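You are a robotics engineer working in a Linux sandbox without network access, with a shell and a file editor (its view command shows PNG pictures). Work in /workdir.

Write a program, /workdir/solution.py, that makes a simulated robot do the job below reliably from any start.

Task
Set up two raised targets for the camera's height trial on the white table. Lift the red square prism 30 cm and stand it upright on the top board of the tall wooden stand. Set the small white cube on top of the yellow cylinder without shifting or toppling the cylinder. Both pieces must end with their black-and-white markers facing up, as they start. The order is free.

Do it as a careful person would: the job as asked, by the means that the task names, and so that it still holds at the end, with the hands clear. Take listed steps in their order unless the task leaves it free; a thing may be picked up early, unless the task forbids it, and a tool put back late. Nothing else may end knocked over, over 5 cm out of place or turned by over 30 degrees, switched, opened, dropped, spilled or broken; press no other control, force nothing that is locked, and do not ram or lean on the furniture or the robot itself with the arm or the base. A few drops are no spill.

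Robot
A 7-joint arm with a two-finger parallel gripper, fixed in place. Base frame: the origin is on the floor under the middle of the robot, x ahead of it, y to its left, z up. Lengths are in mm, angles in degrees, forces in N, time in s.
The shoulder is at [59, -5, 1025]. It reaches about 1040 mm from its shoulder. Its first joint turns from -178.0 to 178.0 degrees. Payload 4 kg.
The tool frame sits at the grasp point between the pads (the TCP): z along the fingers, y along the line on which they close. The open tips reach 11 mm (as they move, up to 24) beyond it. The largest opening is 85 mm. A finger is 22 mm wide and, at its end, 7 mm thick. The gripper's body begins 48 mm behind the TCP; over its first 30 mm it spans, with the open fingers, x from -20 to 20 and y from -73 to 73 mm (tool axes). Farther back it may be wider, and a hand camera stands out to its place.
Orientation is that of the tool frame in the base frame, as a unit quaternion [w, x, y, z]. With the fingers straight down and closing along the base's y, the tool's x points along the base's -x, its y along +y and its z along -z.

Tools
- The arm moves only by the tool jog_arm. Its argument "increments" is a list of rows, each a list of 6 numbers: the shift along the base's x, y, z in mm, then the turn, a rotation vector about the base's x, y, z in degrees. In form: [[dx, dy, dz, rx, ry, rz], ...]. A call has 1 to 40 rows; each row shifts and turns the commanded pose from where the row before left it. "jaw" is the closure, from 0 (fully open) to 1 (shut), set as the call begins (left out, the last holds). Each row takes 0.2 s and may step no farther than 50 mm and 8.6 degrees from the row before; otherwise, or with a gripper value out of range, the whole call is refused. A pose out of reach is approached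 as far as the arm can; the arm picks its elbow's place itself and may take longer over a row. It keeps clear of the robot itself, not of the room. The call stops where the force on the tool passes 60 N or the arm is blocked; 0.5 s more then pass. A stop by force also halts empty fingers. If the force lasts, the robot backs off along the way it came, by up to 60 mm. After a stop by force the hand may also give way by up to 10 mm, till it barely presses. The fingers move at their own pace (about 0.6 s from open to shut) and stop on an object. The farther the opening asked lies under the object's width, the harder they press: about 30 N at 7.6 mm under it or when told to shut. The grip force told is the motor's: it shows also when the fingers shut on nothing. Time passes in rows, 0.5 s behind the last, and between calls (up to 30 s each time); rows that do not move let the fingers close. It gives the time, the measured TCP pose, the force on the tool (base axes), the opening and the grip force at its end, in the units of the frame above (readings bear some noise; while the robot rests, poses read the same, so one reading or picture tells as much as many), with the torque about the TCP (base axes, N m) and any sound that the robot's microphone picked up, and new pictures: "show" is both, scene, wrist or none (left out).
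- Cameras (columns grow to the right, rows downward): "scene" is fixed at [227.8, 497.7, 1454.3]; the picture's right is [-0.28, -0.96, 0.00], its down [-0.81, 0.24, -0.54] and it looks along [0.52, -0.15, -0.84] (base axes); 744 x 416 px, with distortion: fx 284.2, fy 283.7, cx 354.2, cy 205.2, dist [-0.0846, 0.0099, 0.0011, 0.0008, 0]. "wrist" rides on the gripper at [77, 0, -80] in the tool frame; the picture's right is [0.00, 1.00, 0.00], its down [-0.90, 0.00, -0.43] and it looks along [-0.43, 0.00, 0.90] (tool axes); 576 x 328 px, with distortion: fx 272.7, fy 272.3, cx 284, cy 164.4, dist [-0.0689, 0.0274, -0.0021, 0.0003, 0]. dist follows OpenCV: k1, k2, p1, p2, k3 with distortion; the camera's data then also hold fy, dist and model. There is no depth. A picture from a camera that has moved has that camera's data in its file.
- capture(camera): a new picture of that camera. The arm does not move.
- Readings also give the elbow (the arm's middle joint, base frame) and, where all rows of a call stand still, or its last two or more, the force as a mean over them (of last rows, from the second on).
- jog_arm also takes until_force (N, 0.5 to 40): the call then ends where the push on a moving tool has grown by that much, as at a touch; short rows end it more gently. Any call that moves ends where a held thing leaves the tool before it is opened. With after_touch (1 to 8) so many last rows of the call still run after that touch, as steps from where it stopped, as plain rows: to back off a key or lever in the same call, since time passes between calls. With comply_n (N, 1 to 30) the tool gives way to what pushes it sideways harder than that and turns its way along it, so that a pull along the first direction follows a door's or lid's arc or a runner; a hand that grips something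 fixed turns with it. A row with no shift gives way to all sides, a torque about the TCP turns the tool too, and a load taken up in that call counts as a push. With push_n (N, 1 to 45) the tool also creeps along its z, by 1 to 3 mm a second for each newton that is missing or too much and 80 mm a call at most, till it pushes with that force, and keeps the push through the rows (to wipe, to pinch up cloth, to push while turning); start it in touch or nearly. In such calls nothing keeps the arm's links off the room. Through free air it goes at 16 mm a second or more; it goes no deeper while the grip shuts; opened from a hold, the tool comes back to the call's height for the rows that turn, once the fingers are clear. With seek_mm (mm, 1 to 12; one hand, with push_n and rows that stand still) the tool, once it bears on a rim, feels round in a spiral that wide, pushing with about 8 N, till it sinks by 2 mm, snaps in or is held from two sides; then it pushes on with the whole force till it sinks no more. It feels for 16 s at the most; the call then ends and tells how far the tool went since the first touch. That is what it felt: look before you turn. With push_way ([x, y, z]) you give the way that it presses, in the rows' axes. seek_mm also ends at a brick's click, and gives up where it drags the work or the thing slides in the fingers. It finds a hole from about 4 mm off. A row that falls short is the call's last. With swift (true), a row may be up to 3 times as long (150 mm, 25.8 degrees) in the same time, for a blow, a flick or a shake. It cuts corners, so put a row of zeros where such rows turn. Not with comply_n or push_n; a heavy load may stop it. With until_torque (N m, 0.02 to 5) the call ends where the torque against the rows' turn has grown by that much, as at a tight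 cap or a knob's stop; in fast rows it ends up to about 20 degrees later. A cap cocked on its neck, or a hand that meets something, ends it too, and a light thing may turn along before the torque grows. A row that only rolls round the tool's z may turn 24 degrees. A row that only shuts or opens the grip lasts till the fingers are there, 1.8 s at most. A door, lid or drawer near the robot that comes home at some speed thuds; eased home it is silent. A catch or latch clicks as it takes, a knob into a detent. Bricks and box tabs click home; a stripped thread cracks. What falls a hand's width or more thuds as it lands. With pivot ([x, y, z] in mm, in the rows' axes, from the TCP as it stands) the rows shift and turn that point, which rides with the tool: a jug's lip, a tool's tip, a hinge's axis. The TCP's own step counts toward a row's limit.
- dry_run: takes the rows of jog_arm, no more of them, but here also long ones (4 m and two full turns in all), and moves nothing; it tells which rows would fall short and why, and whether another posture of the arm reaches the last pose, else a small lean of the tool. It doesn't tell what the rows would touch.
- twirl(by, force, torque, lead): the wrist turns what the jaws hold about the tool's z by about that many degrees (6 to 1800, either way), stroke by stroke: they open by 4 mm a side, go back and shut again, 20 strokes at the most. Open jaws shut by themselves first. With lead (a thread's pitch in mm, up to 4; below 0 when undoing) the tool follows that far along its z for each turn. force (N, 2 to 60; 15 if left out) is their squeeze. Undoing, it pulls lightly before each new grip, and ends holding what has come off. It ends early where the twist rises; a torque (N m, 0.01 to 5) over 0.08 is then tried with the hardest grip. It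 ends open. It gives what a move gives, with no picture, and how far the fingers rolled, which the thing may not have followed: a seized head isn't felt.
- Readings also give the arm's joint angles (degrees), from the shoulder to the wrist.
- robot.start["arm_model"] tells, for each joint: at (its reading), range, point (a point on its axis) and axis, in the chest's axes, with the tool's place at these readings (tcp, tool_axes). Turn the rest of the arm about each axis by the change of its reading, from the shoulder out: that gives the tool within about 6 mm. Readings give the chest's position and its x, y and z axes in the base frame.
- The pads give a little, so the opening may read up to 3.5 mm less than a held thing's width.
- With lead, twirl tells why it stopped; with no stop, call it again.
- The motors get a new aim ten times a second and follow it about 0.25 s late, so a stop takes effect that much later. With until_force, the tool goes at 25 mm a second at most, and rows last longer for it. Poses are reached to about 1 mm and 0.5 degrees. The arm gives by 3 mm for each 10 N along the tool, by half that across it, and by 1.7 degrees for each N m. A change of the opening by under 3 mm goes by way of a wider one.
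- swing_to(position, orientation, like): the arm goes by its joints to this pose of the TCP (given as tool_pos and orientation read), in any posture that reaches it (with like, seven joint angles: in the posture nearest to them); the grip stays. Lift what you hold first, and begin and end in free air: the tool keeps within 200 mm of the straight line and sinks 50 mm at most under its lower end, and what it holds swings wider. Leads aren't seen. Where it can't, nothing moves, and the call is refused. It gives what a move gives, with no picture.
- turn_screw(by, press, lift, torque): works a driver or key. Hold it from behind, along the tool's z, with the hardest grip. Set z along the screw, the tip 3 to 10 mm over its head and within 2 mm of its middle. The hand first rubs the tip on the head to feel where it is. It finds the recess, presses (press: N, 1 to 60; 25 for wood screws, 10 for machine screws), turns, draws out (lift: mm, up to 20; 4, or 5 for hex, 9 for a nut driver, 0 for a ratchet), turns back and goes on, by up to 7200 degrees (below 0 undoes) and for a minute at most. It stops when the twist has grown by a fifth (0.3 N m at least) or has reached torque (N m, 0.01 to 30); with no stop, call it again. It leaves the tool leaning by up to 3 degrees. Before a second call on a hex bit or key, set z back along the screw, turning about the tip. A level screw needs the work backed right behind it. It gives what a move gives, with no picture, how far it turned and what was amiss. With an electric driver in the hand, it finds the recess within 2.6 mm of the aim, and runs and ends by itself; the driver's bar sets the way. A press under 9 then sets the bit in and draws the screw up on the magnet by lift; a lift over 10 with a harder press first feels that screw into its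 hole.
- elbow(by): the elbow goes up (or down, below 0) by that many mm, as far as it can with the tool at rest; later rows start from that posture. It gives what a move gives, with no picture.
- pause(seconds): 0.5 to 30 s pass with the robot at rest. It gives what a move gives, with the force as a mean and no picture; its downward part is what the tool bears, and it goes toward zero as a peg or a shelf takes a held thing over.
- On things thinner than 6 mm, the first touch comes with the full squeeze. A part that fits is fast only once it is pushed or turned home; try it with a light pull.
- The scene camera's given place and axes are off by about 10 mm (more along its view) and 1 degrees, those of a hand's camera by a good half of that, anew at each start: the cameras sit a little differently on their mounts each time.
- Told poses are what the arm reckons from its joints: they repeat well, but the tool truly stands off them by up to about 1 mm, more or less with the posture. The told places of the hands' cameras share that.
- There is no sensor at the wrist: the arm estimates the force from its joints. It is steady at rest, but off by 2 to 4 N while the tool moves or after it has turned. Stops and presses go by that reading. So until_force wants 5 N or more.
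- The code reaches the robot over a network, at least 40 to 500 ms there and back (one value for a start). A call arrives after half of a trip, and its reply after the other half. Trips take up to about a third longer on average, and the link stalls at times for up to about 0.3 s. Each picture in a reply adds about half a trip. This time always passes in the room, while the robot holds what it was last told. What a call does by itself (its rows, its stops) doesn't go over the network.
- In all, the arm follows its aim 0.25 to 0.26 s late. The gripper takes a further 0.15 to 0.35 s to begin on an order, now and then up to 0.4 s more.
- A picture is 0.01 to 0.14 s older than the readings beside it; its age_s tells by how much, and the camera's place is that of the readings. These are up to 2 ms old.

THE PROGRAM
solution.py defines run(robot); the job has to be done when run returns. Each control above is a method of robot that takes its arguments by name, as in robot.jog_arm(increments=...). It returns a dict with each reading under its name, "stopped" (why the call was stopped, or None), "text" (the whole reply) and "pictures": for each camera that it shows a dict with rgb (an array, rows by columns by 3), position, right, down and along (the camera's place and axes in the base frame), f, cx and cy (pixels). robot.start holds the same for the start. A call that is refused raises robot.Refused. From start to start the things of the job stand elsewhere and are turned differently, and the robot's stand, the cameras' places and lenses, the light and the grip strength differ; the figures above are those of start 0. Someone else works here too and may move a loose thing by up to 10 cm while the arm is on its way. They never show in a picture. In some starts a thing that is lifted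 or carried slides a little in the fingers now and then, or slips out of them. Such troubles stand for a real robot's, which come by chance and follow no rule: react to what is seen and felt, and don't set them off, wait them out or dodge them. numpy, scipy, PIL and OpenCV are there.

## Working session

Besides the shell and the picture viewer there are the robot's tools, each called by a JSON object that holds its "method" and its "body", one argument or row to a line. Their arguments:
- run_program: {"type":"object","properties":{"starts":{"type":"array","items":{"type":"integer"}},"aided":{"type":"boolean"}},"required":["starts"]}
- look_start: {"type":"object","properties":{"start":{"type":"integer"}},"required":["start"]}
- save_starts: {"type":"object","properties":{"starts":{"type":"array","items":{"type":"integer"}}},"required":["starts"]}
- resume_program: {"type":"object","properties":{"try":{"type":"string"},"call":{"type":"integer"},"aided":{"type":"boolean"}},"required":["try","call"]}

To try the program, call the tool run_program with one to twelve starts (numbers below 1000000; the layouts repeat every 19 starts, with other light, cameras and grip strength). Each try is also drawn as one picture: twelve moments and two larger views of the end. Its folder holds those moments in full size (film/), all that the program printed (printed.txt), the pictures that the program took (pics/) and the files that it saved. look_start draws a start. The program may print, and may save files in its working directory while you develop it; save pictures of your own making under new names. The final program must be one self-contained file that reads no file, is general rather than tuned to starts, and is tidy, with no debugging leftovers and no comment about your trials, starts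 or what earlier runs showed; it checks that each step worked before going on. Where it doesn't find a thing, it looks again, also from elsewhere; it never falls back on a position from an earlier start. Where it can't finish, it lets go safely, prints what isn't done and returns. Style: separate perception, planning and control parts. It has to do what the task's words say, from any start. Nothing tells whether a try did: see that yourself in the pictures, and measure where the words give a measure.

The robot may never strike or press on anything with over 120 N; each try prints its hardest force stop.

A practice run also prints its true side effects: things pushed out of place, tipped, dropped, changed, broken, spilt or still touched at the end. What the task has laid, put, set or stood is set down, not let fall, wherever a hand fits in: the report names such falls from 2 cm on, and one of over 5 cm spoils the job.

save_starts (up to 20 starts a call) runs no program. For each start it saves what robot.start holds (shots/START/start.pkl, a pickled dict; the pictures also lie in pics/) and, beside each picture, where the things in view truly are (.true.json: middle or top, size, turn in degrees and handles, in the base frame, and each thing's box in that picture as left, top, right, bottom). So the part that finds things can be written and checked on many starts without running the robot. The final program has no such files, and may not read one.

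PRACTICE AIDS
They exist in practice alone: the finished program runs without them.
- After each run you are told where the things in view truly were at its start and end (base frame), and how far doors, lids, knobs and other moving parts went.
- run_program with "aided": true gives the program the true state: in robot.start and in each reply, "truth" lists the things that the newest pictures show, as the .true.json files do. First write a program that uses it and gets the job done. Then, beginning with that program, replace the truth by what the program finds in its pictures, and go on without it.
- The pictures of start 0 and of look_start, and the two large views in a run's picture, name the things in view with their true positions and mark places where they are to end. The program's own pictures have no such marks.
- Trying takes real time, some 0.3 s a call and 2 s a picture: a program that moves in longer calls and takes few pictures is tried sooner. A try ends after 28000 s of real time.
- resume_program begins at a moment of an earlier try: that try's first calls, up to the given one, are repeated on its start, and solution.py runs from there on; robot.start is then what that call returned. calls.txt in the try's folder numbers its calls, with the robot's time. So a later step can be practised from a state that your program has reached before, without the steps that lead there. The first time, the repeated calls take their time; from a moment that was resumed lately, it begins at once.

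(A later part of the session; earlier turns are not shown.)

```bash
cd /workdir; cat > g.py <<'E'
import pickle,sys
for d in sys.argv[1:]:
    L=pickle.load(open(d+'/log.pkl','rb')); o=[]; last=None
    for n,(name,k,r) in enumerate(L):
        if 'finger_gap' in r and r['finger_gap']<80:
            if last is None or abs(r['finger_gap']-last)>.3: o.append(f"{n}:{r['finger_gap']}/{r['grasp_force']}")
            last=r['finger_gap']
        elif 'finger_gap' in r and last is not None: last=None; o.append('|')
    print(d,' '.join(o)[:420])
    ks=set().union(*[r.keys() for _,_,r in L]); 
    for n,(name,k,r) in enumerate(L):
        for key in r:
            if 'sound' in key or 'heard' in key: print('  ',n,key,r[key])
print(ks)
E
python3 g.py runs/004_start*; grep -n "Setback" runs/004_start0/printed.txt | cut -c1-150 | head -8; sed -n 14,48p runs/004_start0/printed.txt | cut -c1-200
```

```text
runs/004_start0 23:60.1/26.6 24:59.1/27.4 26:0.0/24.3 | 36:58.8/29.1 41:0.0/24.1 | 65:64.7/28.5 68:58.4/27.0 | 308:58.4/30.2 309:58.0/29.6 | 329:58.4/28.8 332:58.0/27.6 334:57.6/26.5 |
   26 heard thud
   41 heard thud
   309 heard crack
runs/004_start1 20:59.6/31.8 | 40:58.4/32.8 41:58.0/32.8 | 61:57.6/34.8 62:57.2/34.1 |
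runs/004_start2 22:58.3/35.2 23:56.4/34.9 25:55.9/34.2 27:54.3/35.9 |
   22 heard crack
runs/004_start4 23:56.8/27.7 |
   23 heard crack
{'chest position', 'truth', 'chest axes', 'elbow', 'text', 'grasp_force', 'ft_torque', 'every row is in reach', 'stopped', 'wrist_force', "joints allow a turn about the tool's z of", 'pictures', 'heard', 'clock', 'tool_pos', 'orientation', 'finger_gap', 'stopped in row 11', 'taken', 'arm_model', 'mean force', 'joint angles'}
21:Setback: the red prism left the fingers.
37:Setback: the red prism left the fingers.
60:Setback: the arm fell short of its aim.
66:Setback: the arm stopped: stopped in row 21: the arm was blocked (hand on something outside); the commanded pose is now the measured one.
80:Setback: the red prism keeps changing place.
91:Setback: the red prism keeps changing place.
102:Setback: the red prism keeps changing place.
113:Setback: the red prism keeps changing place.
21 31.9 advance/pick [341.5, 426.4, 934.7] [124.  45.   0.] [172. -52. 116.  99.   2.  45.  82.] 85.2 [0.5, 0.0, 0.8]  
22    look {'r': ([336.4, 433.5, 881.8], 0, 120), 'w': ([363.0, 693.7, 831.8], 0, 32)} tab 801.8 [-3.5 -6.3  2. ] [639.4 351.9]
23 34.1 advance/pick [341.5, 425.9, 935.5] [124.  45.   0.] [172. -52. 116.  99.   2.  45.  82.] 60.1 [-0.3, -0.9, 3.0]  
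24 36.0 advance/pick [340.6, 427.2, 973.9] [124.  45.  -0.] [171. -49. 112.  97.   1.  48.  79.] 59.1 [0.2, -0.9, -3.1]  
      TRUTH red square prism [336. 435. 917.] 34.0 0
26 43.2 advance/place [537.2, 175.1, 1231.2] [60. 45.  0.] [119. -16. 105.  83. -20.  64.  55.] 0.0 [-0.2, 0.1, -1.2] stopped in row 31: the held thing left the tool; the commanded pose is now the mea
      TRUTH red square prism [542. 182. 880.] -30.0 0
Setback: the red prism left the fingers.
27 44.8 run/recover [537.1, 174.8, 1230.9] [60. 45.  0.] [118. -16. 105.  83. -20.  64.  55.] 85.2 [-0.5, -0.2, -1.8]  
29 47.1 inspect/look_at [459.7, 151.8, 1048.4] [20. 32.  0.] [104.  29. 117. 120. -53.  55.  55.] 85.2 [1.4, 0.6, -1.9]  
30    look {'r': ([541.6, 182.4, 881.8], 0, 46)} tab 801.8 [-3.5 -6.3  2. ] [639.4 351.9]
32 50.5 advance/pick [518.0, 139.7, 1010.7] [60. 40. -0.] [ 44.  24.  67. 113. -69.  70. 114.] 85.2 [-0.5, 1.5, -2.5]  
33    look {'r': ([541.3, 182.0, 881.8], 0, 56)} tab 801.8 [-3.5 -6.3  2. ] [639.4 351.9]
34 54.8 advance/pick [534.3, 169.4, 934.6] [60. 40. -0.] [ 41.  34.  60. 117. -81.  67. 124.] 85.2 [-1.4, -0.8, 0.6]  
35    look {'r': ([542.0, 182.5, 881.8], 0, 116)} tab 801.8 [-3.5 -6.3  2. ] [639.4 351.9]
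36 57.3 advance/pick [534.0, 169.3, 935.4] [60. 40. -0.] [ 41.  34.  60. 117. -81.  67. 124.] 58.8 [0.6, -0.1, 2.5]  
37 58.7 advance/pick [534.0, 170.0, 974.3] [60. 40.  0.] [ 44.  29.  63. 114. -75.  67. 116.] 58.8 [-1.0, 0.7, -0.2]  
      TRUTH red square prism [542. 183. 919.] -30.0 0
39 62.9 advance/place [514.6, 203.6, 1266.9] [50. 40.  0.] [ 83.   9.  90.  78. -42.  78.  55.] 58.8 [-1.2, 0.4, -1.5]  
      TRUTH red square prism [ 524.  215. 1212.] -40.0 0
40    look {'r': ([542.0, 182.5, 881.8], 0, 113), 'w': ([363.3, 693.6, 832.1], 0, 15), 'y': ([476.0, 639.0, 898.1], 0, 25)} tab 802.1 [-3.5 -6.3  1.7] [639.4 351.9]
41 66.2 place/set_down [590.1, 291.2, 1265.0] [50. 40. -0.] [ 59.  26.  74.  61. -58.  84.  51.] 0.0 [0.5, -0.2, -0.6] stopped in row 8: the held thing left the tool; the commanded pose is now the mea
      TRUTH red square prism [471. 160. 832.] -42.0 90
Setback: the red prism left the fingers.
42 67.8 run/recover [590.2, 290.1, 1266.3] [50. 40. -0.] [ 59.  26.  74.  61. -58.  84.  51.] 85.2 [0.2, 0.4, -0.3]  
44 70.0 inspect/look_at [524.3, 261.3, 1049.0] [29. 32. -0.] [ 89.  30.  88. 104. -54.  52.  47.] 85.2 [0.5, -0.5, -0.1]  
45    look {} tab 802.1 [-3.5 -6.3  1.7] [638.6 347.8]
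47 72.6 inspect/look_at [574.6, 165.2, 1042.9] [79. 45.  0.] [ 22.  32.  44.  89. -66.  86. 116.] 85.2 [-0.6, -0.2, 0.9]  
48    look {} tab 802.1 [-3.5 -6.3  1.7] [638.6 347.8]
50 77.5 inspect/look_at [469.7, 351.1, 1042.1] [-21.  45.   0.] [103.  74. 116.  90. -54.  74. -24.] 85.2 [0.1, -0.3, 0.4]  
51    look {} tab 802.1 [-3.5 -6.3  1.7] [638.6 347.8]
53 81.9 find_fallen/look_at [405.2, 188.2, 1010.1] [-24.  30.   0.] [106.  61. 120. 115. -49.  71.  -2.] 85.2 [-0.1, -0.6, -0.5]  
54    look {} tab 802.1 [-3.5 -6.3  1.7] [638.6 347.8]
56 84.5 find_fallen/look_at [432.8, 143.5, 1019.1] [21. 20.  0.] [ 97.  29. 108. 116. -44.  61.  48.] 85.2 [0.9, 1.4, 0.5]  
57    look {} tab 802.1 [-3.5 -6.3  1.7] [638.6 347.8]
```

```bash
cd /workdir && ls && cat build.sh && wc -l src/* && cat src/a_head.py src/b_markers.py
```

```text
__pycache__
ar.py
build.sh
core.py
g.py
geo.py
mont.py
pics
runs
shots
solution.py
src
start0
t1.py
t2.py
t3.py
t4.py
t5.py
t6.py
#!/bin/bash
cd /workdir; cat src/[a-g]_*.py > core.py
if [ "$1" = final ]; then cp core.py solution.py; else cat core.py src/z_dev.py $1 > solution.py; fi
python3 -m py_compile solution.py && wc -l core.py
  126 src/a_head.py
  207 src/b_markers.py
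  150 src/c_outline.py
  185 src/d_world.py
  440 src/e_plan.py
  111 src/f_control.py
  312 src/g_job.py
   45 src/z_dev.py
 1576 total
"""Stand the red prism on the wooden stand and set the white cube on the yellow cylinder.

Perception  finds the pieces by their markers (by their outline if they have fallen over) and
            the stand by its colour, and calibrates the hand camera from the same pictures.
Planning    picks tilted grasps, set-down poses and routes that are in reach and clear.
Control     moves the arm, grips, and sets down by touch.
Job         repeats look - plan - pick - place - check till both pieces are seen in place.

Lengths are in mm and angles in degrees; poses are 4 x 4 matrices in the base frame.
"""
import itertools
from dataclasses import dataclass
from functools import cached_property, lru_cache

import cv2
import numpy as np
from scipy.optimize import least_squares
from scipy.spatial import Delaunay
from scipy.spatial.transform import Rotation


# ======================================================================================
# The things of the job, and geometry
# ======================================================================================

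@dataclass(frozen=True)
class Piece:
    """A test piece. Its frame sits at its middle, with z through the marker."""
    name: str
    width: float
    height: float
    marker_side: float
    marker_code: str
    is_round: bool = False

    @property
    def half(self):
        return np.array([self.width, self.width, self.height]) / 2


PRISM = Piece("red prism", 64, 160, 34.85, "1010 1110 1101 0010")
CUBE = Piece("white cube", 60, 60, 32.55, "1010 0001 1001 0110")
CYLINDER = Piece("yellow cylinder", 88, 192, 44.15, "1100 0010 0101 0100", is_round=True)
GREEN = Piece("green prism", 66, 140, 33.25, "1111 1011 0110 0011", is_round=True)
PIECES = (PRISM, CUBE, CYLINDER, GREEN)
PRISM_LID = 18.0

# The stand's frame sits at the middle of its top face; its parts are (middle z, half size).
STAND_HEIGHT = 300.0
STAND_BOARD = (-8.0, (75.0, 75.0, 8.0))
STAND_POST = (-150.0, (18.0, 18.0, 134.0))
STAND_BASE = (-291.0, (100.0, 100.0, 9.0))

UP = np.array([0.0, 0.0, 1.0])
SQUARE = np.array([[-1.0, 1.0], [1.0, 1.0], [1.0, -1.0], [-1.0, -1.0]])
BOX = np.array(list(itertools.product((-1.0, 1.0), repeat=3)))


class Setback(Exception):
    """A step did not work out; the job looks again and plans anew."""


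class NoWay(Setback):
    """A piece can't be dealt with as things stand; the other one goes first."""


def frame(rotation=np.eye(3), position=np.zeros(3)):
    """One pose, or a stack of them."""
    pose = np.zeros(np.broadcast_shapes(np.shape(rotation)[:-2], np.shape(position)[:-1]) + (4, 4))
    pose[..., :3, :3], pose[..., :3, 3], pose[..., 3, 3] = rotation, position, 1.0
    return pose


def turn(axis, angle):
    return Rotation.from_rotvec(np.eye(3)["xyz".index(axis)] * angle, degrees=True).as_matrix()


def upright(position, yaw):
    return frame(turn("z", yaw), position)


def shifted(pose, offset):
    return frame(pose[..., :3, :3], pose[..., :3, 3] + offset)


def apply(pose, points):
    """Points carried by one pose, or by each of a stack of poses."""
    return points @ np.swapaxes(pose[..., :3, :3], -1, -2) + pose[..., None, :3, 3]


def bearing(vector):
    return np.degrees(np.arctan2(vector[..., 1], vector[..., 0]))


def direction(heading):
    return np.array([np.cos(np.radians(heading)), np.sin(np.radians(heading)), 0.0])


def wrap(angle):
    return (angle + 180.0) % 360.0 - 180.0


def tilt(pose):
    return np.degrees(np.arccos(np.clip(pose[2, 2], -1, 1)))


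def distance(a, b):
    return np.linalg.norm(a[:3, 3] - b[:3, 3])


def squared_up(pose):
    """The nearest orientation that has one face level."""
    axis = np.argmax(np.abs(pose[2, :3]))
    normal = pose[:3, axis] * np.sign(pose[2, axis])
    return frame(Rotation.align_vectors([UP], [normal])[0].as_matrix() @ pose[:3, :3], pose[:3, 3])


def reach_down(piece, pose):
    """How far the piece's lowest point lies under its middle."""
    return np.abs(pose[..., 2, :3]) @ piece.half


def angle_between(a, b):
    return np.degrees(Rotation.from_matrix(a[:3, :3] @ b[:3, :3].T).magnitude())


# ======================================================================================
# Perception
# ======================================================================================

WHITE_BLEED = 0.4  # pixels by which blur lets a marker's white rim eat into its black square


class View:
    """A picture with the lens distortion taken out, enlarged, and with its camera's place."""

    ZOOM = 2.0

    def __init__(self, picture):
        rgb = np.asarray(picture["rgb"])
        lens = np.array([[picture["f"], 0, picture["cx"]],
                         [0, picture.get("fy", picture["f"]), picture["cy"]], [0, 0, 1.0]])
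        self.size = (int(rgb.shape[1] * self.ZOOM * 1.08), int(rgb.shape[0] * self.ZOOM * 1.08))
        self.f = picture["f"] * self.ZOOM
        self.centre = np.array([picture["cx"], picture["cy"]]) * self.ZOOM * 1.08
        self.lens = np.array([[self.f, 0, self.centre[0]], [0, self.f, self.centre[1]], [0, 0, 1.0]])
        dist = np.array(picture.get("dist", np.zeros(5)), float)
        u, v = cv2.initUndistortRectifyMap(lens, dist, None, self.lens, self.size, cv2.CV_32FC1)
        self.rgb = cv2.remap(rgb, u, v, cv2.INTER_CUBIC, borderMode=cv2.BORDER_REPLICATE)
        self.grey = cv2.cvtColor(self.rgb, cv2.COLOR_RGB2GRAY)
        self.valid = (u >= 0) & (v >= 0) & (u <= rgb.shape[1] - 1) & (v <= rgb.shape[0] - 1)
        axes = np.column_stack([picture["right"], picture["down"], picture["along"]])
        self.told = frame(Rotation.from_matrix(axes).as_matrix(), picture["position"])
        self.pose = self.told

    def project(self, points):
        local = (points - self.pose[:3, 3]) @ self.pose[:3, :3]
        return local[..., :2] / np.maximum(local[..., 2:], 1.0) * self.f + self.centre

    def rays(self, pixels):
        """Viewing directions in the camera's own frame."""
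        flat = (np.asarray(pixels, float) - self.centre) / self.f
        return np.column_stack([flat, np.ones(len(flat))])

    def on_plane(self, pixels, z):
        rays = self.rays(pixels) @ self.pose[:3, :3].T
        return self.pose[:3, 3] + rays * ((z - self.pose[2, 3]) / np.minimum(rays[:, 2:], -1e-3))

    def shows(self, points, margin=0.0):
        """Whether the points lie in the picture, that many of the camera's pixels from its rim."""
        pixels = np.clip(self.project(points), 0, np.array(self.size) - 1).astype(int)
        return self.inset[pixels[..., 1], pixels[..., 0]] > margin * self.ZOOM

    @cached_property
    def inset(self):
        return cv2.distanceTransform(np.pad(np.uint8(self.valid[1:-1, 1:-1]), 1), cv2.DIST_L2, 3)

    @cached_property
    def layers(self):
        """Colour masks and the log of the brightness, all not-a-number outside the picture."""
        log = np.log(cv2.GaussianBlur(self.rgb, (0, 0), 1.2).astype(np.float32) + 3)
        warm, yellow = log[..., 0] - log[..., 1], log[..., 1] - log[..., 2]
        bright = self.grey >= np.percentile(self.grey, 70)
        white = bright & (np.abs(warm) < 0.2) & (np.abs(yellow) < 0.22)
        white = white if white.any() else bright
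        warm, yellow = warm - np.median(warm[white]), yellow - np.median(yellow[white])
        light = log.mean(2) - np.median(log.mean(2)[white])
        layers = {"wood": (yellow > 0.17) & (warm > 0.22 * yellow) & (warm < 0.85 * yellow) & (light > -1.5),
                  "red": (warm > 0.45) & (yellow < 0.6 * warm) & (light > -2.2),
                  "cream": (yellow > 0.05) & (yellow < 0.24) & (warm < 0.03) & (light > -0.5),
                  "white": (np.abs(yellow) < 0.11) & (np.abs(warm) < 0.11) & (light > -0.3),
                  "light": light}
        return {name: np.where(self.valid, cv2.GaussianBlur(np.float32(layer), (0, 0), 1.2), np.nan)
                for name, layer in layers.items()}


def sample(image, pixels):
    """Bilinear reading of an image at pixels of shape (rows, columns, 2)."""
    pixels = pixels.astype(np.float32)
    return cv2.remap(image, pixels[..., 0], pixels[..., 1], cv2.INTER_LINEAR, borderMode=cv2.BORDER_REPLICATE)


def dark_quads(grey):
    """Clockwise corners of the dark four-sided patches of a picture."""
    quads = []
    for window in (21, 61, 201):
        dark = cv2.adaptiveThreshold(grey, 1, cv2.ADAPTIVE_THRESH_MEAN_C, cv2.THRESH_BINARY_INV, window, 12)
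        for contour in cv2.findContours(dark, cv2.RETR_LIST, cv2.CHAIN_APPROX_SIMPLE)[0]:
            area = cv2.contourArea(contour)
            if not 200 < area < 0.3 * grey.size:
                continue
            hull = cv2.convexHull(contour)
            quad = cv2.approxPolyDP(hull, 0.05 * cv2.arcLength(hull, True), True)
            if len(quad) == 4 and area > 0.7 * cv2.contourArea(hull):
                quad = quad[:, 0].astype(np.float32)
                quads.append(quad if cv2.contourArea(quad, True) > 0 else quad[::-1].copy())
    return quads


def on_marker(corners, cells):
    """Pixels of points given in marker cells, where the black square spans 0 to 6."""
    homography = cv2.getPerspectiveTransform(np.float32([[0, 0], [6, 0], [6, 6], [0, 6]]), np.float32(corners))
    return cv2.perspectiveTransform(cells.astype(np.float32), homography)


def sharpen_corners(grey, corners):
    """Corners as the crossings of lines fitted to the black square's outer edges."""
    along, across = np.linspace(0.8, 5.2, 14), np.linspace(-0.55, 0.55, 23)
    strip = np.stack(np.meshgrid(along, across, indexing="ij"), -1)
    lines = []
    for side in range(4):
        pixels = on_marker(np.roll(corners, -side, 0), strip)
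        fall = np.maximum(-np.diff(sample(grey, pixels), axis=1), 0) ** 2 + 1e-6
        edge = ((pixels[:, 1:] + pixels[:, :-1]) / 2 * fall[..., None]).sum(1) / fall.sum(1)[:, None]
        outward = pixels[:, 0] - pixels[:, -1]
        edge += outward / (np.linalg.norm(outward, axis=1, keepdims=True) + 1e-6) * WHITE_BLEED
        dx, dy, x, y = cv2.fitLine(np.float32(edge), cv2.DIST_HUBER, 0.3, 0.01, 0.01).ravel()
        lines.append(np.cross([x, y, 1.0], [x + dx, y + dy, 1.0]))
    crossings = np.cross(np.roll(lines, 1, 0), lines)
    return crossings[:, :2] / np.where(np.abs(crossings[:, 2:]) < 1e-6, 1e-6, crossings[:, 2:])


def read_marker(grey, corners):
    """(likeness, piece, corners in the marker's own order) of the best fitting code."""
    centres = np.arange(6) + 0.5
    cells = sample(grey, on_marker(corners, np.stack(np.meshgrid(centres, centres), -1)))
    cells = (cells - cells.mean()) / (cells.std() + 1.0)
    readings = []
    for piece in PIECES:
        code = np.pad([[float(bit) for bit in row] for row in piece.marker_code.split()], 1)
        code = (code - code.mean()) / code.std()
        for quarter in range(4):
            readings.append(((np.rot90(cells, quarter) * code).mean(), piece, np.roll(corners, -quarter, 0)))
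    return max(readings, key=lambda reading: reading[0])


def find_markers(view):
    """The corner pixels of each piece's marker that is wholly in the picture."""
    grey = view.grey.astype(np.float32)
    best = {}
    for corners in dark_quads(view.grey):
        if read_marker(grey, corners)[0] < 0.5:
            continue
        for _ in range(3):
            corners = sharpen_corners(grey, corners)
        inside = (corners > 3).all() and (corners < np.array(view.size) - 4).all()
        if not inside or not view.valid[corners[:, 1].astype(int), corners[:, 0].astype(int)].all():
            continue
        likeness, piece, corners = read_marker(grey, corners)
        if likeness > best.get(piece, (0.86,))[0]:
            best[piece] = likeness, corners
    return {piece: corners for piece, (_, corners) in best.items()}


@dataclass
class Sighting:
    """One marker in one picture."""
    piece: Piece
    rays: np.ndarray
    told: np.ndarray
    pixels: float

    def as_level(self, mount, z=None):
        """(middle, yaw, misfit in pixels) if the marker is level, at height z or as its size tells."""
        camera = self.told @ mount
        rays = self.rays @ camera[:3, :3].T
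        flat = (rays[:, 0] + 1j * rays[:, 1]) / np.maximum(-rays[:, 2], 1e-3)
        model = (SQUARE[:, 0] + 1j * SQUARE[:, 1]) * self.piece.marker_side / 2
        scale = np.vdot(model, flat) / np.vdot(model, model)
        misfit = np.abs(flat - flat.mean() - scale * model).mean() / abs(scale)
        drop = 1 / abs(scale) if z is None else camera[2, 3] - z
        middle = camera[:3, 3] + drop * np.array([flat.mean().real, flat.mean().imag, -1.0])
        return middle, np.degrees(np.angle(scale)), misfit * self.pixels / self.piece.marker_side

    def is_level(self, mount):
        return self.as_level(mount)[2] < 0.5 + 0.012 * self.pixels

    def free_poses(self, mount):
        """The two poses of the piece that the marker's outline allows, the better first."""
        model = np.column_stack([SQUARE * self.piece.marker_side / 2, np.zeros(4)])
        flat = np.ascontiguousarray(self.rays[:, :2])
        solutions = []
        for spin, place in zip(*cv2.solvePnPGeneric(model, flat, np.eye(3), None, flags=cv2.SOLVEPNP_IPPE)[1:3]):
            spin, place = cv2.solvePnPRefineLM(model, flat, np.eye(3), None, spin, place)
            error = np.linalg.norm(cv2.projectPoints(model, spin, place, np.eye(3), None)[0][:, 0] - flat)
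            marker = self.told @ mount @ frame(cv2.Rodrigues(spin)[0], place.ravel())
            solutions.append((error, marker @ frame(position=-UP * self.piece.height / 2)))
        return [pose for _, pose in sorted(solutions, key=lambda solution: solution[0])]

    def in_grip(self, mount, tool, grip):
        """The held piece's pose in the tool frame. The pads align it, and squeeze the card a little."""
        camera = np.linalg.inv(self.told @ mount) @ tool
        across = np.abs(grip[1, :2]) > 0.7

        def candidate(x):
            return frame(turn("y", x[3]) @ grip[:3, :3], grip[:3, 3] + x[:3])

        def misfit(x):
            corners = SQUARE * self.piece.marker_side / 2 * np.where(across, x[4], 1.0)
            seen = apply(camera @ candidate(x), np.column_stack([corners, np.full(4, self.piece.height / 2)]))
            return (seen[:, :2] / seen[:, 2:] - self.rays[:, :2]).ravel() * 1000

        return candidate(least_squares(misfit, [0, 0, 0, 0, 0.95], x_scale=[1, 1, 1, 1, 0.01]).x)


def sight_markers(view):
    sightings = {}
    for piece, corners in find_markers(view).items():
        pixels = np.sqrt(cv2.contourArea(np.float32(corners))) / view.ZOOM
        sightings[piece] = Sighting(piece, view.rays(corners), view.told, pixels)
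    return sightings
```

```bash
cd /workdir && cat src/c_outline.py src/d_world.py
```

```text
def box_edges():
    """Per edge of a unit box: its axis, and the normals of the two faces that meet there."""
    edges = []
    for axis, first, second in itertools.product(range(3), (-1, 1), (-1, 1)):
        unit = np.roll(np.eye(3), -axis, 0)
        edges.append((unit[0], first * unit[1], second * unit[2]))
    return [np.array(part) for part in zip(*edges)]


EDGE_AXIS, EDGE_FACE_A, EDGE_FACE_B = box_edges()


def read_layer(view, layer, pixels):
    values = sample(view.layers[layer], pixels.reshape(len(pixels), -1, 2)).reshape(pixels.shape[:-1])
    return np.where(((pixels >= 0) & (pixels < view.size)).all(-1), values, np.nan)


def edge_steps(view, layer, poses, half, reach):
    """Per box pose and edge: the layer's steps across the edge, its length, and which faces show."""
    half = np.asarray(half)
    spots = ((EDGE_FACE_A + EDGE_FACE_B)[:, None] + np.linspace(-0.75, 0.75, 5)[:, None] * EDGE_AXIS[:, None]) * half
    pixels = view.project(apply(poses, spots.reshape(-1, 3))).reshape(len(poses), 12, 5, 2)
    eye = np.einsum("nji,nj->ni", poses[:, :3, :3], view.pose[:3, 3] - poses[:, :3, 3])
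    run = pixels[:, :, -1] - pixels[:, :, 0]
    length = np.linalg.norm(run, axis=-1) + 1e-6
    normal = run[..., ::-1] * [1, -1] / length[..., None]
    normal *= np.sign(((pixels[:, :, 2] - view.project(poses[:, :3, 3])[:, None]) * normal).sum(-1))[..., None]
    offset = (normal * (view.f * reach / np.linalg.norm(eye, axis=1))[:, None, None])[:, :, None]
    steps = np.nan_to_num(read_layer(view, layer, pixels - offset) - read_layer(view, layer, pixels + offset))
    showing = [eye @ face.T > np.abs(face) @ half for face in (EDGE_FACE_A, EDGE_FACE_B)]
    return steps, length, showing


def outline_fit(view, layer, poses, half, reach, capped=False):
    """How well boxes' outlines follow a colour's border, 0 to 1. A capped top has another colour."""
    steps, length, (a, b) = edge_steps(view, layer, poses, half, reach)
    if capped:
        a, b = a & (EDGE_FACE_A[:, 2] < 1), b & (EDGE_FACE_B[:, 2] < 1)
    weight = (a ^ b) * length + 1e-9
    return (steps.mean(2) * weight).sum(1) / weight.sum(1)


def stand_fit(view, poses, reach):
    board, base = (outline_fit(view, "wood", shifted(poses, UP * z), half, reach)
                   for z, half in (STAND_BOARD, STAND_BASE))
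    return 0.65 * board + 0.35 * base


def prism_fit(view, poses, reach):
    body = poses @ frame(position=-UP * PRISM_LID / 2)
    fit = outline_fit(view, "red", body, PRISM.half - UP * PRISM_LID / 2, reach, capped=True)
    rim = np.array([[x, y, (PRISM.height - PRISM_LID) / 2] for x, y in ((1, 0), (-1, 0), (0, 1), (0, -1))], float)
    rim[:, :2] *= PRISM.width / 2
    cream = np.nan_to_num(read_layer(view, "cream", view.project(apply(poses, rim))))
    return fit * (0.9 + 0.1 * cream.max(1))


def cube_fit(view, poses, reach):
    steps, length, (a, b) = edge_steps(view, "light", poses, CUBE.half, reach)
    contrast = np.abs(np.tanh(steps / 0.07).mean(2))
    weight = (a | b) * length + 1e-9
    top = np.column_stack([np.vstack([SQUARE, [0, 0]]) * 18, np.full(5, CUBE.height / 2)])
    white = np.nan_to_num(read_layer(view, "white", view.project(apply(poses, top)))).mean(1)
    return (contrast * weight).sum(1) / weight.sum(1) * white


def best_pose(fit, views, seeds, reach, freedom, penalty=lambda poses: 0.0, tracks=5):
    """Search from the best seeds for the pose that fits all views; freedom spans shifts and turns."""
    def score(poses, width):
        chunks = np.array_split(poses, len(poses) // 4000 + 1)
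        total = np.concatenate([sum(fit(view, chunk, width) for view in views) for chunk in chunks])
        return total - penalty(poses) * np.maximum(total, 0)

    ranked, starts = seeds[np.argsort(-score(seeds, reach))[:400]], []
    for seed in ranked:
        if len(starts) < tracks and all(distance(seed, s) > 25 or angle_between(seed, s) > 30 for s in starts):
            starts.append(seed)
    random, results = np.random.default_rng(0), []
    for pose in starts:
        for spread in np.geomspace(1.0, 0.06, 12):
            steps = random.normal(size=(120, 6)) * freedom * spread
            steps[0] = 0
            poses = frame(Rotation.from_rotvec(steps[:, 3:], degrees=True).as_matrix() @ pose[:3, :3],
                          pose[:3, 3] + steps[:, :3])
            scores = score(poses, max(2.0, reach * spread))
            pose = poses[np.argmax(scores)]
        results.append((scores.max(), pose))
    pose = max(results, key=lambda result: result[0])[1]
    return pose, sorted((fit(view, pose[None], 4.0)[0] for view in views), reverse=True)


def colour_spots(views, layer, z, spacing):
    """Grid points at height z that lie on the colour in some view."""
    spots = [np.empty((0, 3))]
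    for view in views:
        rows, columns = np.nonzero(view.layers[layer][::6, ::6] > 0.95)
        spots.append(view.on_plane(np.column_stack([columns, rows]) * 6.0, z))
    grid = np.unique(np.round(np.vstack(spots)[:, :2] / spacing), axis=0) * spacing
    grid = grid[np.linalg.norm(grid, axis=1) < 1150]
    return np.column_stack([grid, np.full(len(grid), z)])


def spread_poses(spots, rotations):
    return frame(np.array(rotations)[None], spots[:, None]).reshape(-1, 4, 4)


def grid_around(centre, radius, spacing):
    steps = np.arange(-radius, radius + 1e-6, spacing)
    offsets = np.array([(x, y, 0.0) for x in steps for y in steps if np.hypot(x, y) <= radius])
    return centre + offsets


def fit_stand(views, table, near=None):
    """The stand's pose, or None."""
    spots = colour_spots(views, "wood", table + STAND_HEIGHT, 20)
    if near is not None:
        spots = spots[np.linalg.norm(spots - near, axis=1) < 200]
    if not len(spots):
        return None
    seeds = spread_poses(spots, [turn("z", yaw) for yaw in range(0, 90, 15)])
    pose, fits = best_pose(stand_fit, views, seeds, 14.0, np.array([9, 9, 0, 0, 0, 7]), tracks=3)
    return pose if fits[0] > 0.3 else None


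def fit_fallen_prism(views, table):
    """The pose of the prism where it lies, leans or stands on its lid, or None."""
    lying = spread_poses(colour_spots(views, "red", table + PRISM.width / 2, 16),
                         [turn("z", yaw) @ turn("y", 90) for yaw in range(0, 360, 15)])
    on_lid = spread_poses(colour_spots(views, "red", table + PRISM.height / 2, 16),
                          [turn("z", yaw) @ turn("y", 180) for yaw in range(0, 90, 15)])
    if not len(lying):
        return None

    def unrest(poses):
        hover = poses[:, 2, 3] - reach_down(PRISM, poses) - table
        return 0.003 * np.abs(hover) + 0.1 * np.sort(np.abs(poses[:, 2, :3]))[:, :2].sum(1)

    pose, fits = best_pose(prism_fit, views, np.vstack([lying, on_lid]), 12.0, np.array([8, 8, 5, 5, 5, 7]), unrest)
    return pose if fits[0] > 0.45 else None


def fit_blank_cube(views, spots):
    """The pose of the cube by its edges alone, with any face up, or None."""
    if not len(spots):
        return None
    seeds = spread_poses(spots, [turn("z", yaw) for yaw in range(0, 90, 15)])
    pose, fits = best_pose(cube_fit, views, seeds, 7.0, np.array([4, 4, 0, 0, 0, 6]), tracks=8)
    return pose if np.mean(fits[:2]) > 0.5 else None


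class World:
    """What is known of the table top, and the hand camera's offset from its told place."""

    def __init__(self):
        self.mount = np.eye(4)
        self.table = None
        self.stand = None
        self.poses = {}
        self.tracks = []
        self.open_tracks = {}
        self.table_points = []
        self.marker_sides = []

    def observe(self, view, held=None):
        """Take in a picture of the hand camera; returns its sightings."""
        sightings = sight_markers(view)
        resting = [s for s in sightings.values() if s.piece is not held]
        level = [s for s in resting if s.is_level(self.mount)]
        if self.table is None and level:
            self.table = np.median([s.as_level(self.mount)[0][2] - s.piece.height for s in level])
        for sighting in level:
            self.extend_track(sighting)
        self.calibrate()
        view.pose = view.told @ self.mount
        for sighting in resting:
            self.poses[sighting.piece] = self.pose_from(sighting)
        return sightings

    def extend_track(self, sighting):
        """A track is the sightings of one piece while it stands unmoved on the table."""
        piece = sighting.piece
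        middle, _, misfit = sighting.as_level(self.mount)
        if abs(middle[2] - piece.height - self.table) > 25 or misfit > 0.35 + 0.002 * sighting.pixels:
            return
        top = self.table + piece.height
        middle, yaw, _ = sighting.as_level(self.mount, top)
        track = self.open_tracks.get(piece)
        if track:
            last, last_yaw, _ = track[-1].as_level(self.mount, top)
            settled = sum(map(len, self.tracks)) > 12
            if np.linalg.norm(middle - last) < (6 if settled else 18) and abs(wrap(yaw - last_yaw)) < 3:
                track.append(sighting)
                return
        self.open_tracks[piece] = [sighting]
        self.tracks.append(self.open_tracks[piece])
        self.table_points.append(middle[:2])

    def calibrate(self):
        """Fit the camera's offset and the table's height so that each track agrees with itself."""
        if not self.tracks:
            return

        def mount(x):
            return frame(Rotation.from_rotvec(x[3:6], degrees=True).as_matrix(), x[:3])

        def misfit(x):
            offset, errors = mount(x), [x[:3] / 5.0, x[3:6] / 0.6]
            for track in self.tracks:
                top = x[6] + track[0].piece.height
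                span = np.array([s.told[2, 3] - top for s in track])
                middles = np.array([s.as_level(offset, top)[0][:2] for s in track])
                noise = 0.6 + 0.001 * span[:, None]
                errors.append(((middles - np.average(middles, 0, noise[:, 0] ** -2)) / noise).ravel())
                heights = np.array([s.as_level(offset)[0][2] for s in track])
                errors.append((heights - top) / (1.0 + span * [0.3 / s.pixels for s in track]))
            return np.concatenate(errors)

        spin = Rotation.from_matrix(self.mount[:3, :3]).as_rotvec(degrees=True)
        x = least_squares(misfit, [*self.mount[:3, 3], *spin, self.table], loss="soft_l1", f_scale=1.5,
                          x_scale=[1, 1, 1, 0.1, 0.1, 0.1, 1], ftol=1e-4, max_nfev=10).x
        self.mount, self.table = mount(x), x[6]

    def pose_from(self, sighting):
        """A piece's pose, put exactly on the surface that it is seen to stand on."""
        piece = sighting.piece
        if not sighting.is_level(self.mount):
            return sighting.free_poses(self.mount)[0]
        middle = sighting.as_level(self.mount)[0]
        tops = self.table + piece.height + np.array([0.0, CYLINDER.height, STAND_HEIGHT])
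        top = tops[np.argmin(np.abs(tops - middle[2]))]
        tolerance = 5 + (sighting.told[2, 3] - top) * 0.7 / sighting.pixels
        middle, yaw, _ = sighting.as_level(self.mount, top if abs(top - middle[2]) < tolerance else None)
        return upright(middle - UP * piece.height / 2, yaw)

    def corrected(self, views):
        for view in views:
            view.pose = view.told @ self.mount
        return views

    def find_stand(self, views, near=None):
        stand = None if self.table is None else fit_stand(self.corrected(views), self.table, near)
        if stand is not None:
            self.stand = stand
            self.table_points.extend(apply(stand, np.column_stack([SQUARE * 80, np.zeros(4)]))[:, :2])
        return stand is not None

    def find_fallen(self, piece, views, near, radius):
        """Find a piece that shows no marker on top."""
        views = self.corrected(views)
        if piece is PRISM:
            pose = fit_fallen_prism(views, self.table)
            if pose is not None and angle_between(pose, squared_up(pose)) < 3:
                pose = squared_up(pose)
        else:
            spots = grid_around(np.array([near[0], near[1], self.table + CUBE.height / 2]), radius, 8)
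            spots = spots[sum(view.shows(spots) for view in views) >= 2]
            pose = fit_blank_cube(views, spots[self.room_at(spots, CUBE) > 22])
            pose = pose if pose is None else self.with_marker_side(pose, views)
        if pose is not None:
            self.poses[piece] = pose
        return pose is not None

    def with_marker_side(self, pose, views):
        """Turn the cube's frame to the face that has, or most likely has, the marker."""
        sides = [*pose[:3, :3].T[:2], *-pose[:3, :3].T[:2], -UP]
        for view in views:
            sighting = sight_markers(view).get(CUBE)
            for seen in sighting.free_poses(self.mount) if sighting else ():
                side = max(sides, key=lambda s: s @ seen[:3, 2])
                if side @ seen[:3, 2] > 0.9:
                    self.marker_sides = [side]
                    return self.facing(pose, side)

        def seen_blank(side):
            face = pose[:3, 3] + side * CUBE.width / 2
            sights = [view.pose[:3, 3] - face for view in views if view.shows(face, 30)]
            return sum(side @ sight > 0.45 * np.linalg.norm(sight) for sight in sights) >= 2

        remembered = [s for s in sides if any(s @ old > 0.8 for old in self.marker_sides)]
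        self.marker_sides = [s for s in remembered if not seen_blank(s)] or [s for s in sides if not seen_blank(s)]
        return self.facing(pose, self.marker_sides[0])

    @staticmethod
    def facing(pose, normal):
        x = pose[:3, 0] if abs(pose[:3, 0] @ normal) < 0.5 else pose[:3, 1]
        return frame(np.column_stack([x, np.cross(normal, x), normal]), pose[:3, 3])

    def moved(self, piece, pose=None):
        """Note that the hand has put a piece at a new pose or, without one, has lost it."""
        self.open_tracks.pop(piece, None)
        old = self.poses.pop(piece, None)
        if pose is not None:
            self.poses[piece] = pose
        if piece is CUBE:
            known = pose is not None and old is not None
            self.marker_sides = [pose[:3, :3] @ old[:3, :3].T @ s for s in self.marker_sides] if known else []

    def target(self, piece):
        """The middle of the surface that a piece is to stand on."""
        if piece is PRISM:
            return self.stand[:3, 3]
        return self.poses[CYLINDER][:3, 3] + UP * CYLINDER.height / 2

    def in_place(self, piece):
        pose = self.poses.get(piece)
        if pose is None or tilt(pose) > 6:
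            return False
        off = pose[:3, 3] - UP * piece.height / 2 - self.target(piece)
        return abs(off[2]) < 12 and np.hypot(off[0], off[1]) < (30 if piece is PRISM else 15)

    def solids(self, without=None):
        """Everything on the table as (pose, half size, is round)."""
        solids = [(pose, piece.half, piece.is_round) for piece, pose in self.poses.items() if piece is not without]
        if self.stand is not None:
            solids += [(shifted(self.stand, UP * z), np.array(half), part is STAND_POST)
                       for part in (STAND_BOARD, STAND_POST, STAND_BASE) for z, half in [part]]
        return solids

    def room_at(self, points, without=None):
        """The distance from each point to the nearest thing."""
        return np.min([np.full(points.shape[:-1], 1e3)]
                      + [distance_to(solid, points) for solid in self.solids(without)], axis=0)


def distance_to(solid, points):
    """Signed distance from points to a box or a cylinder."""
    pose, half, is_round = solid
    local = (points - pose[:3, 3]) @ pose[:3, :3]
    if is_round:
        beyond = np.stack([np.hypot(local[..., 0], local[..., 1]) - half[0], np.abs(local[..., 2]) - half[2]], -1)
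    else:
        beyond = np.abs(local) - half
    return np.linalg.norm(np.maximum(beyond, 0), axis=-1) + np.minimum(beyond.max(-1), 0)
```

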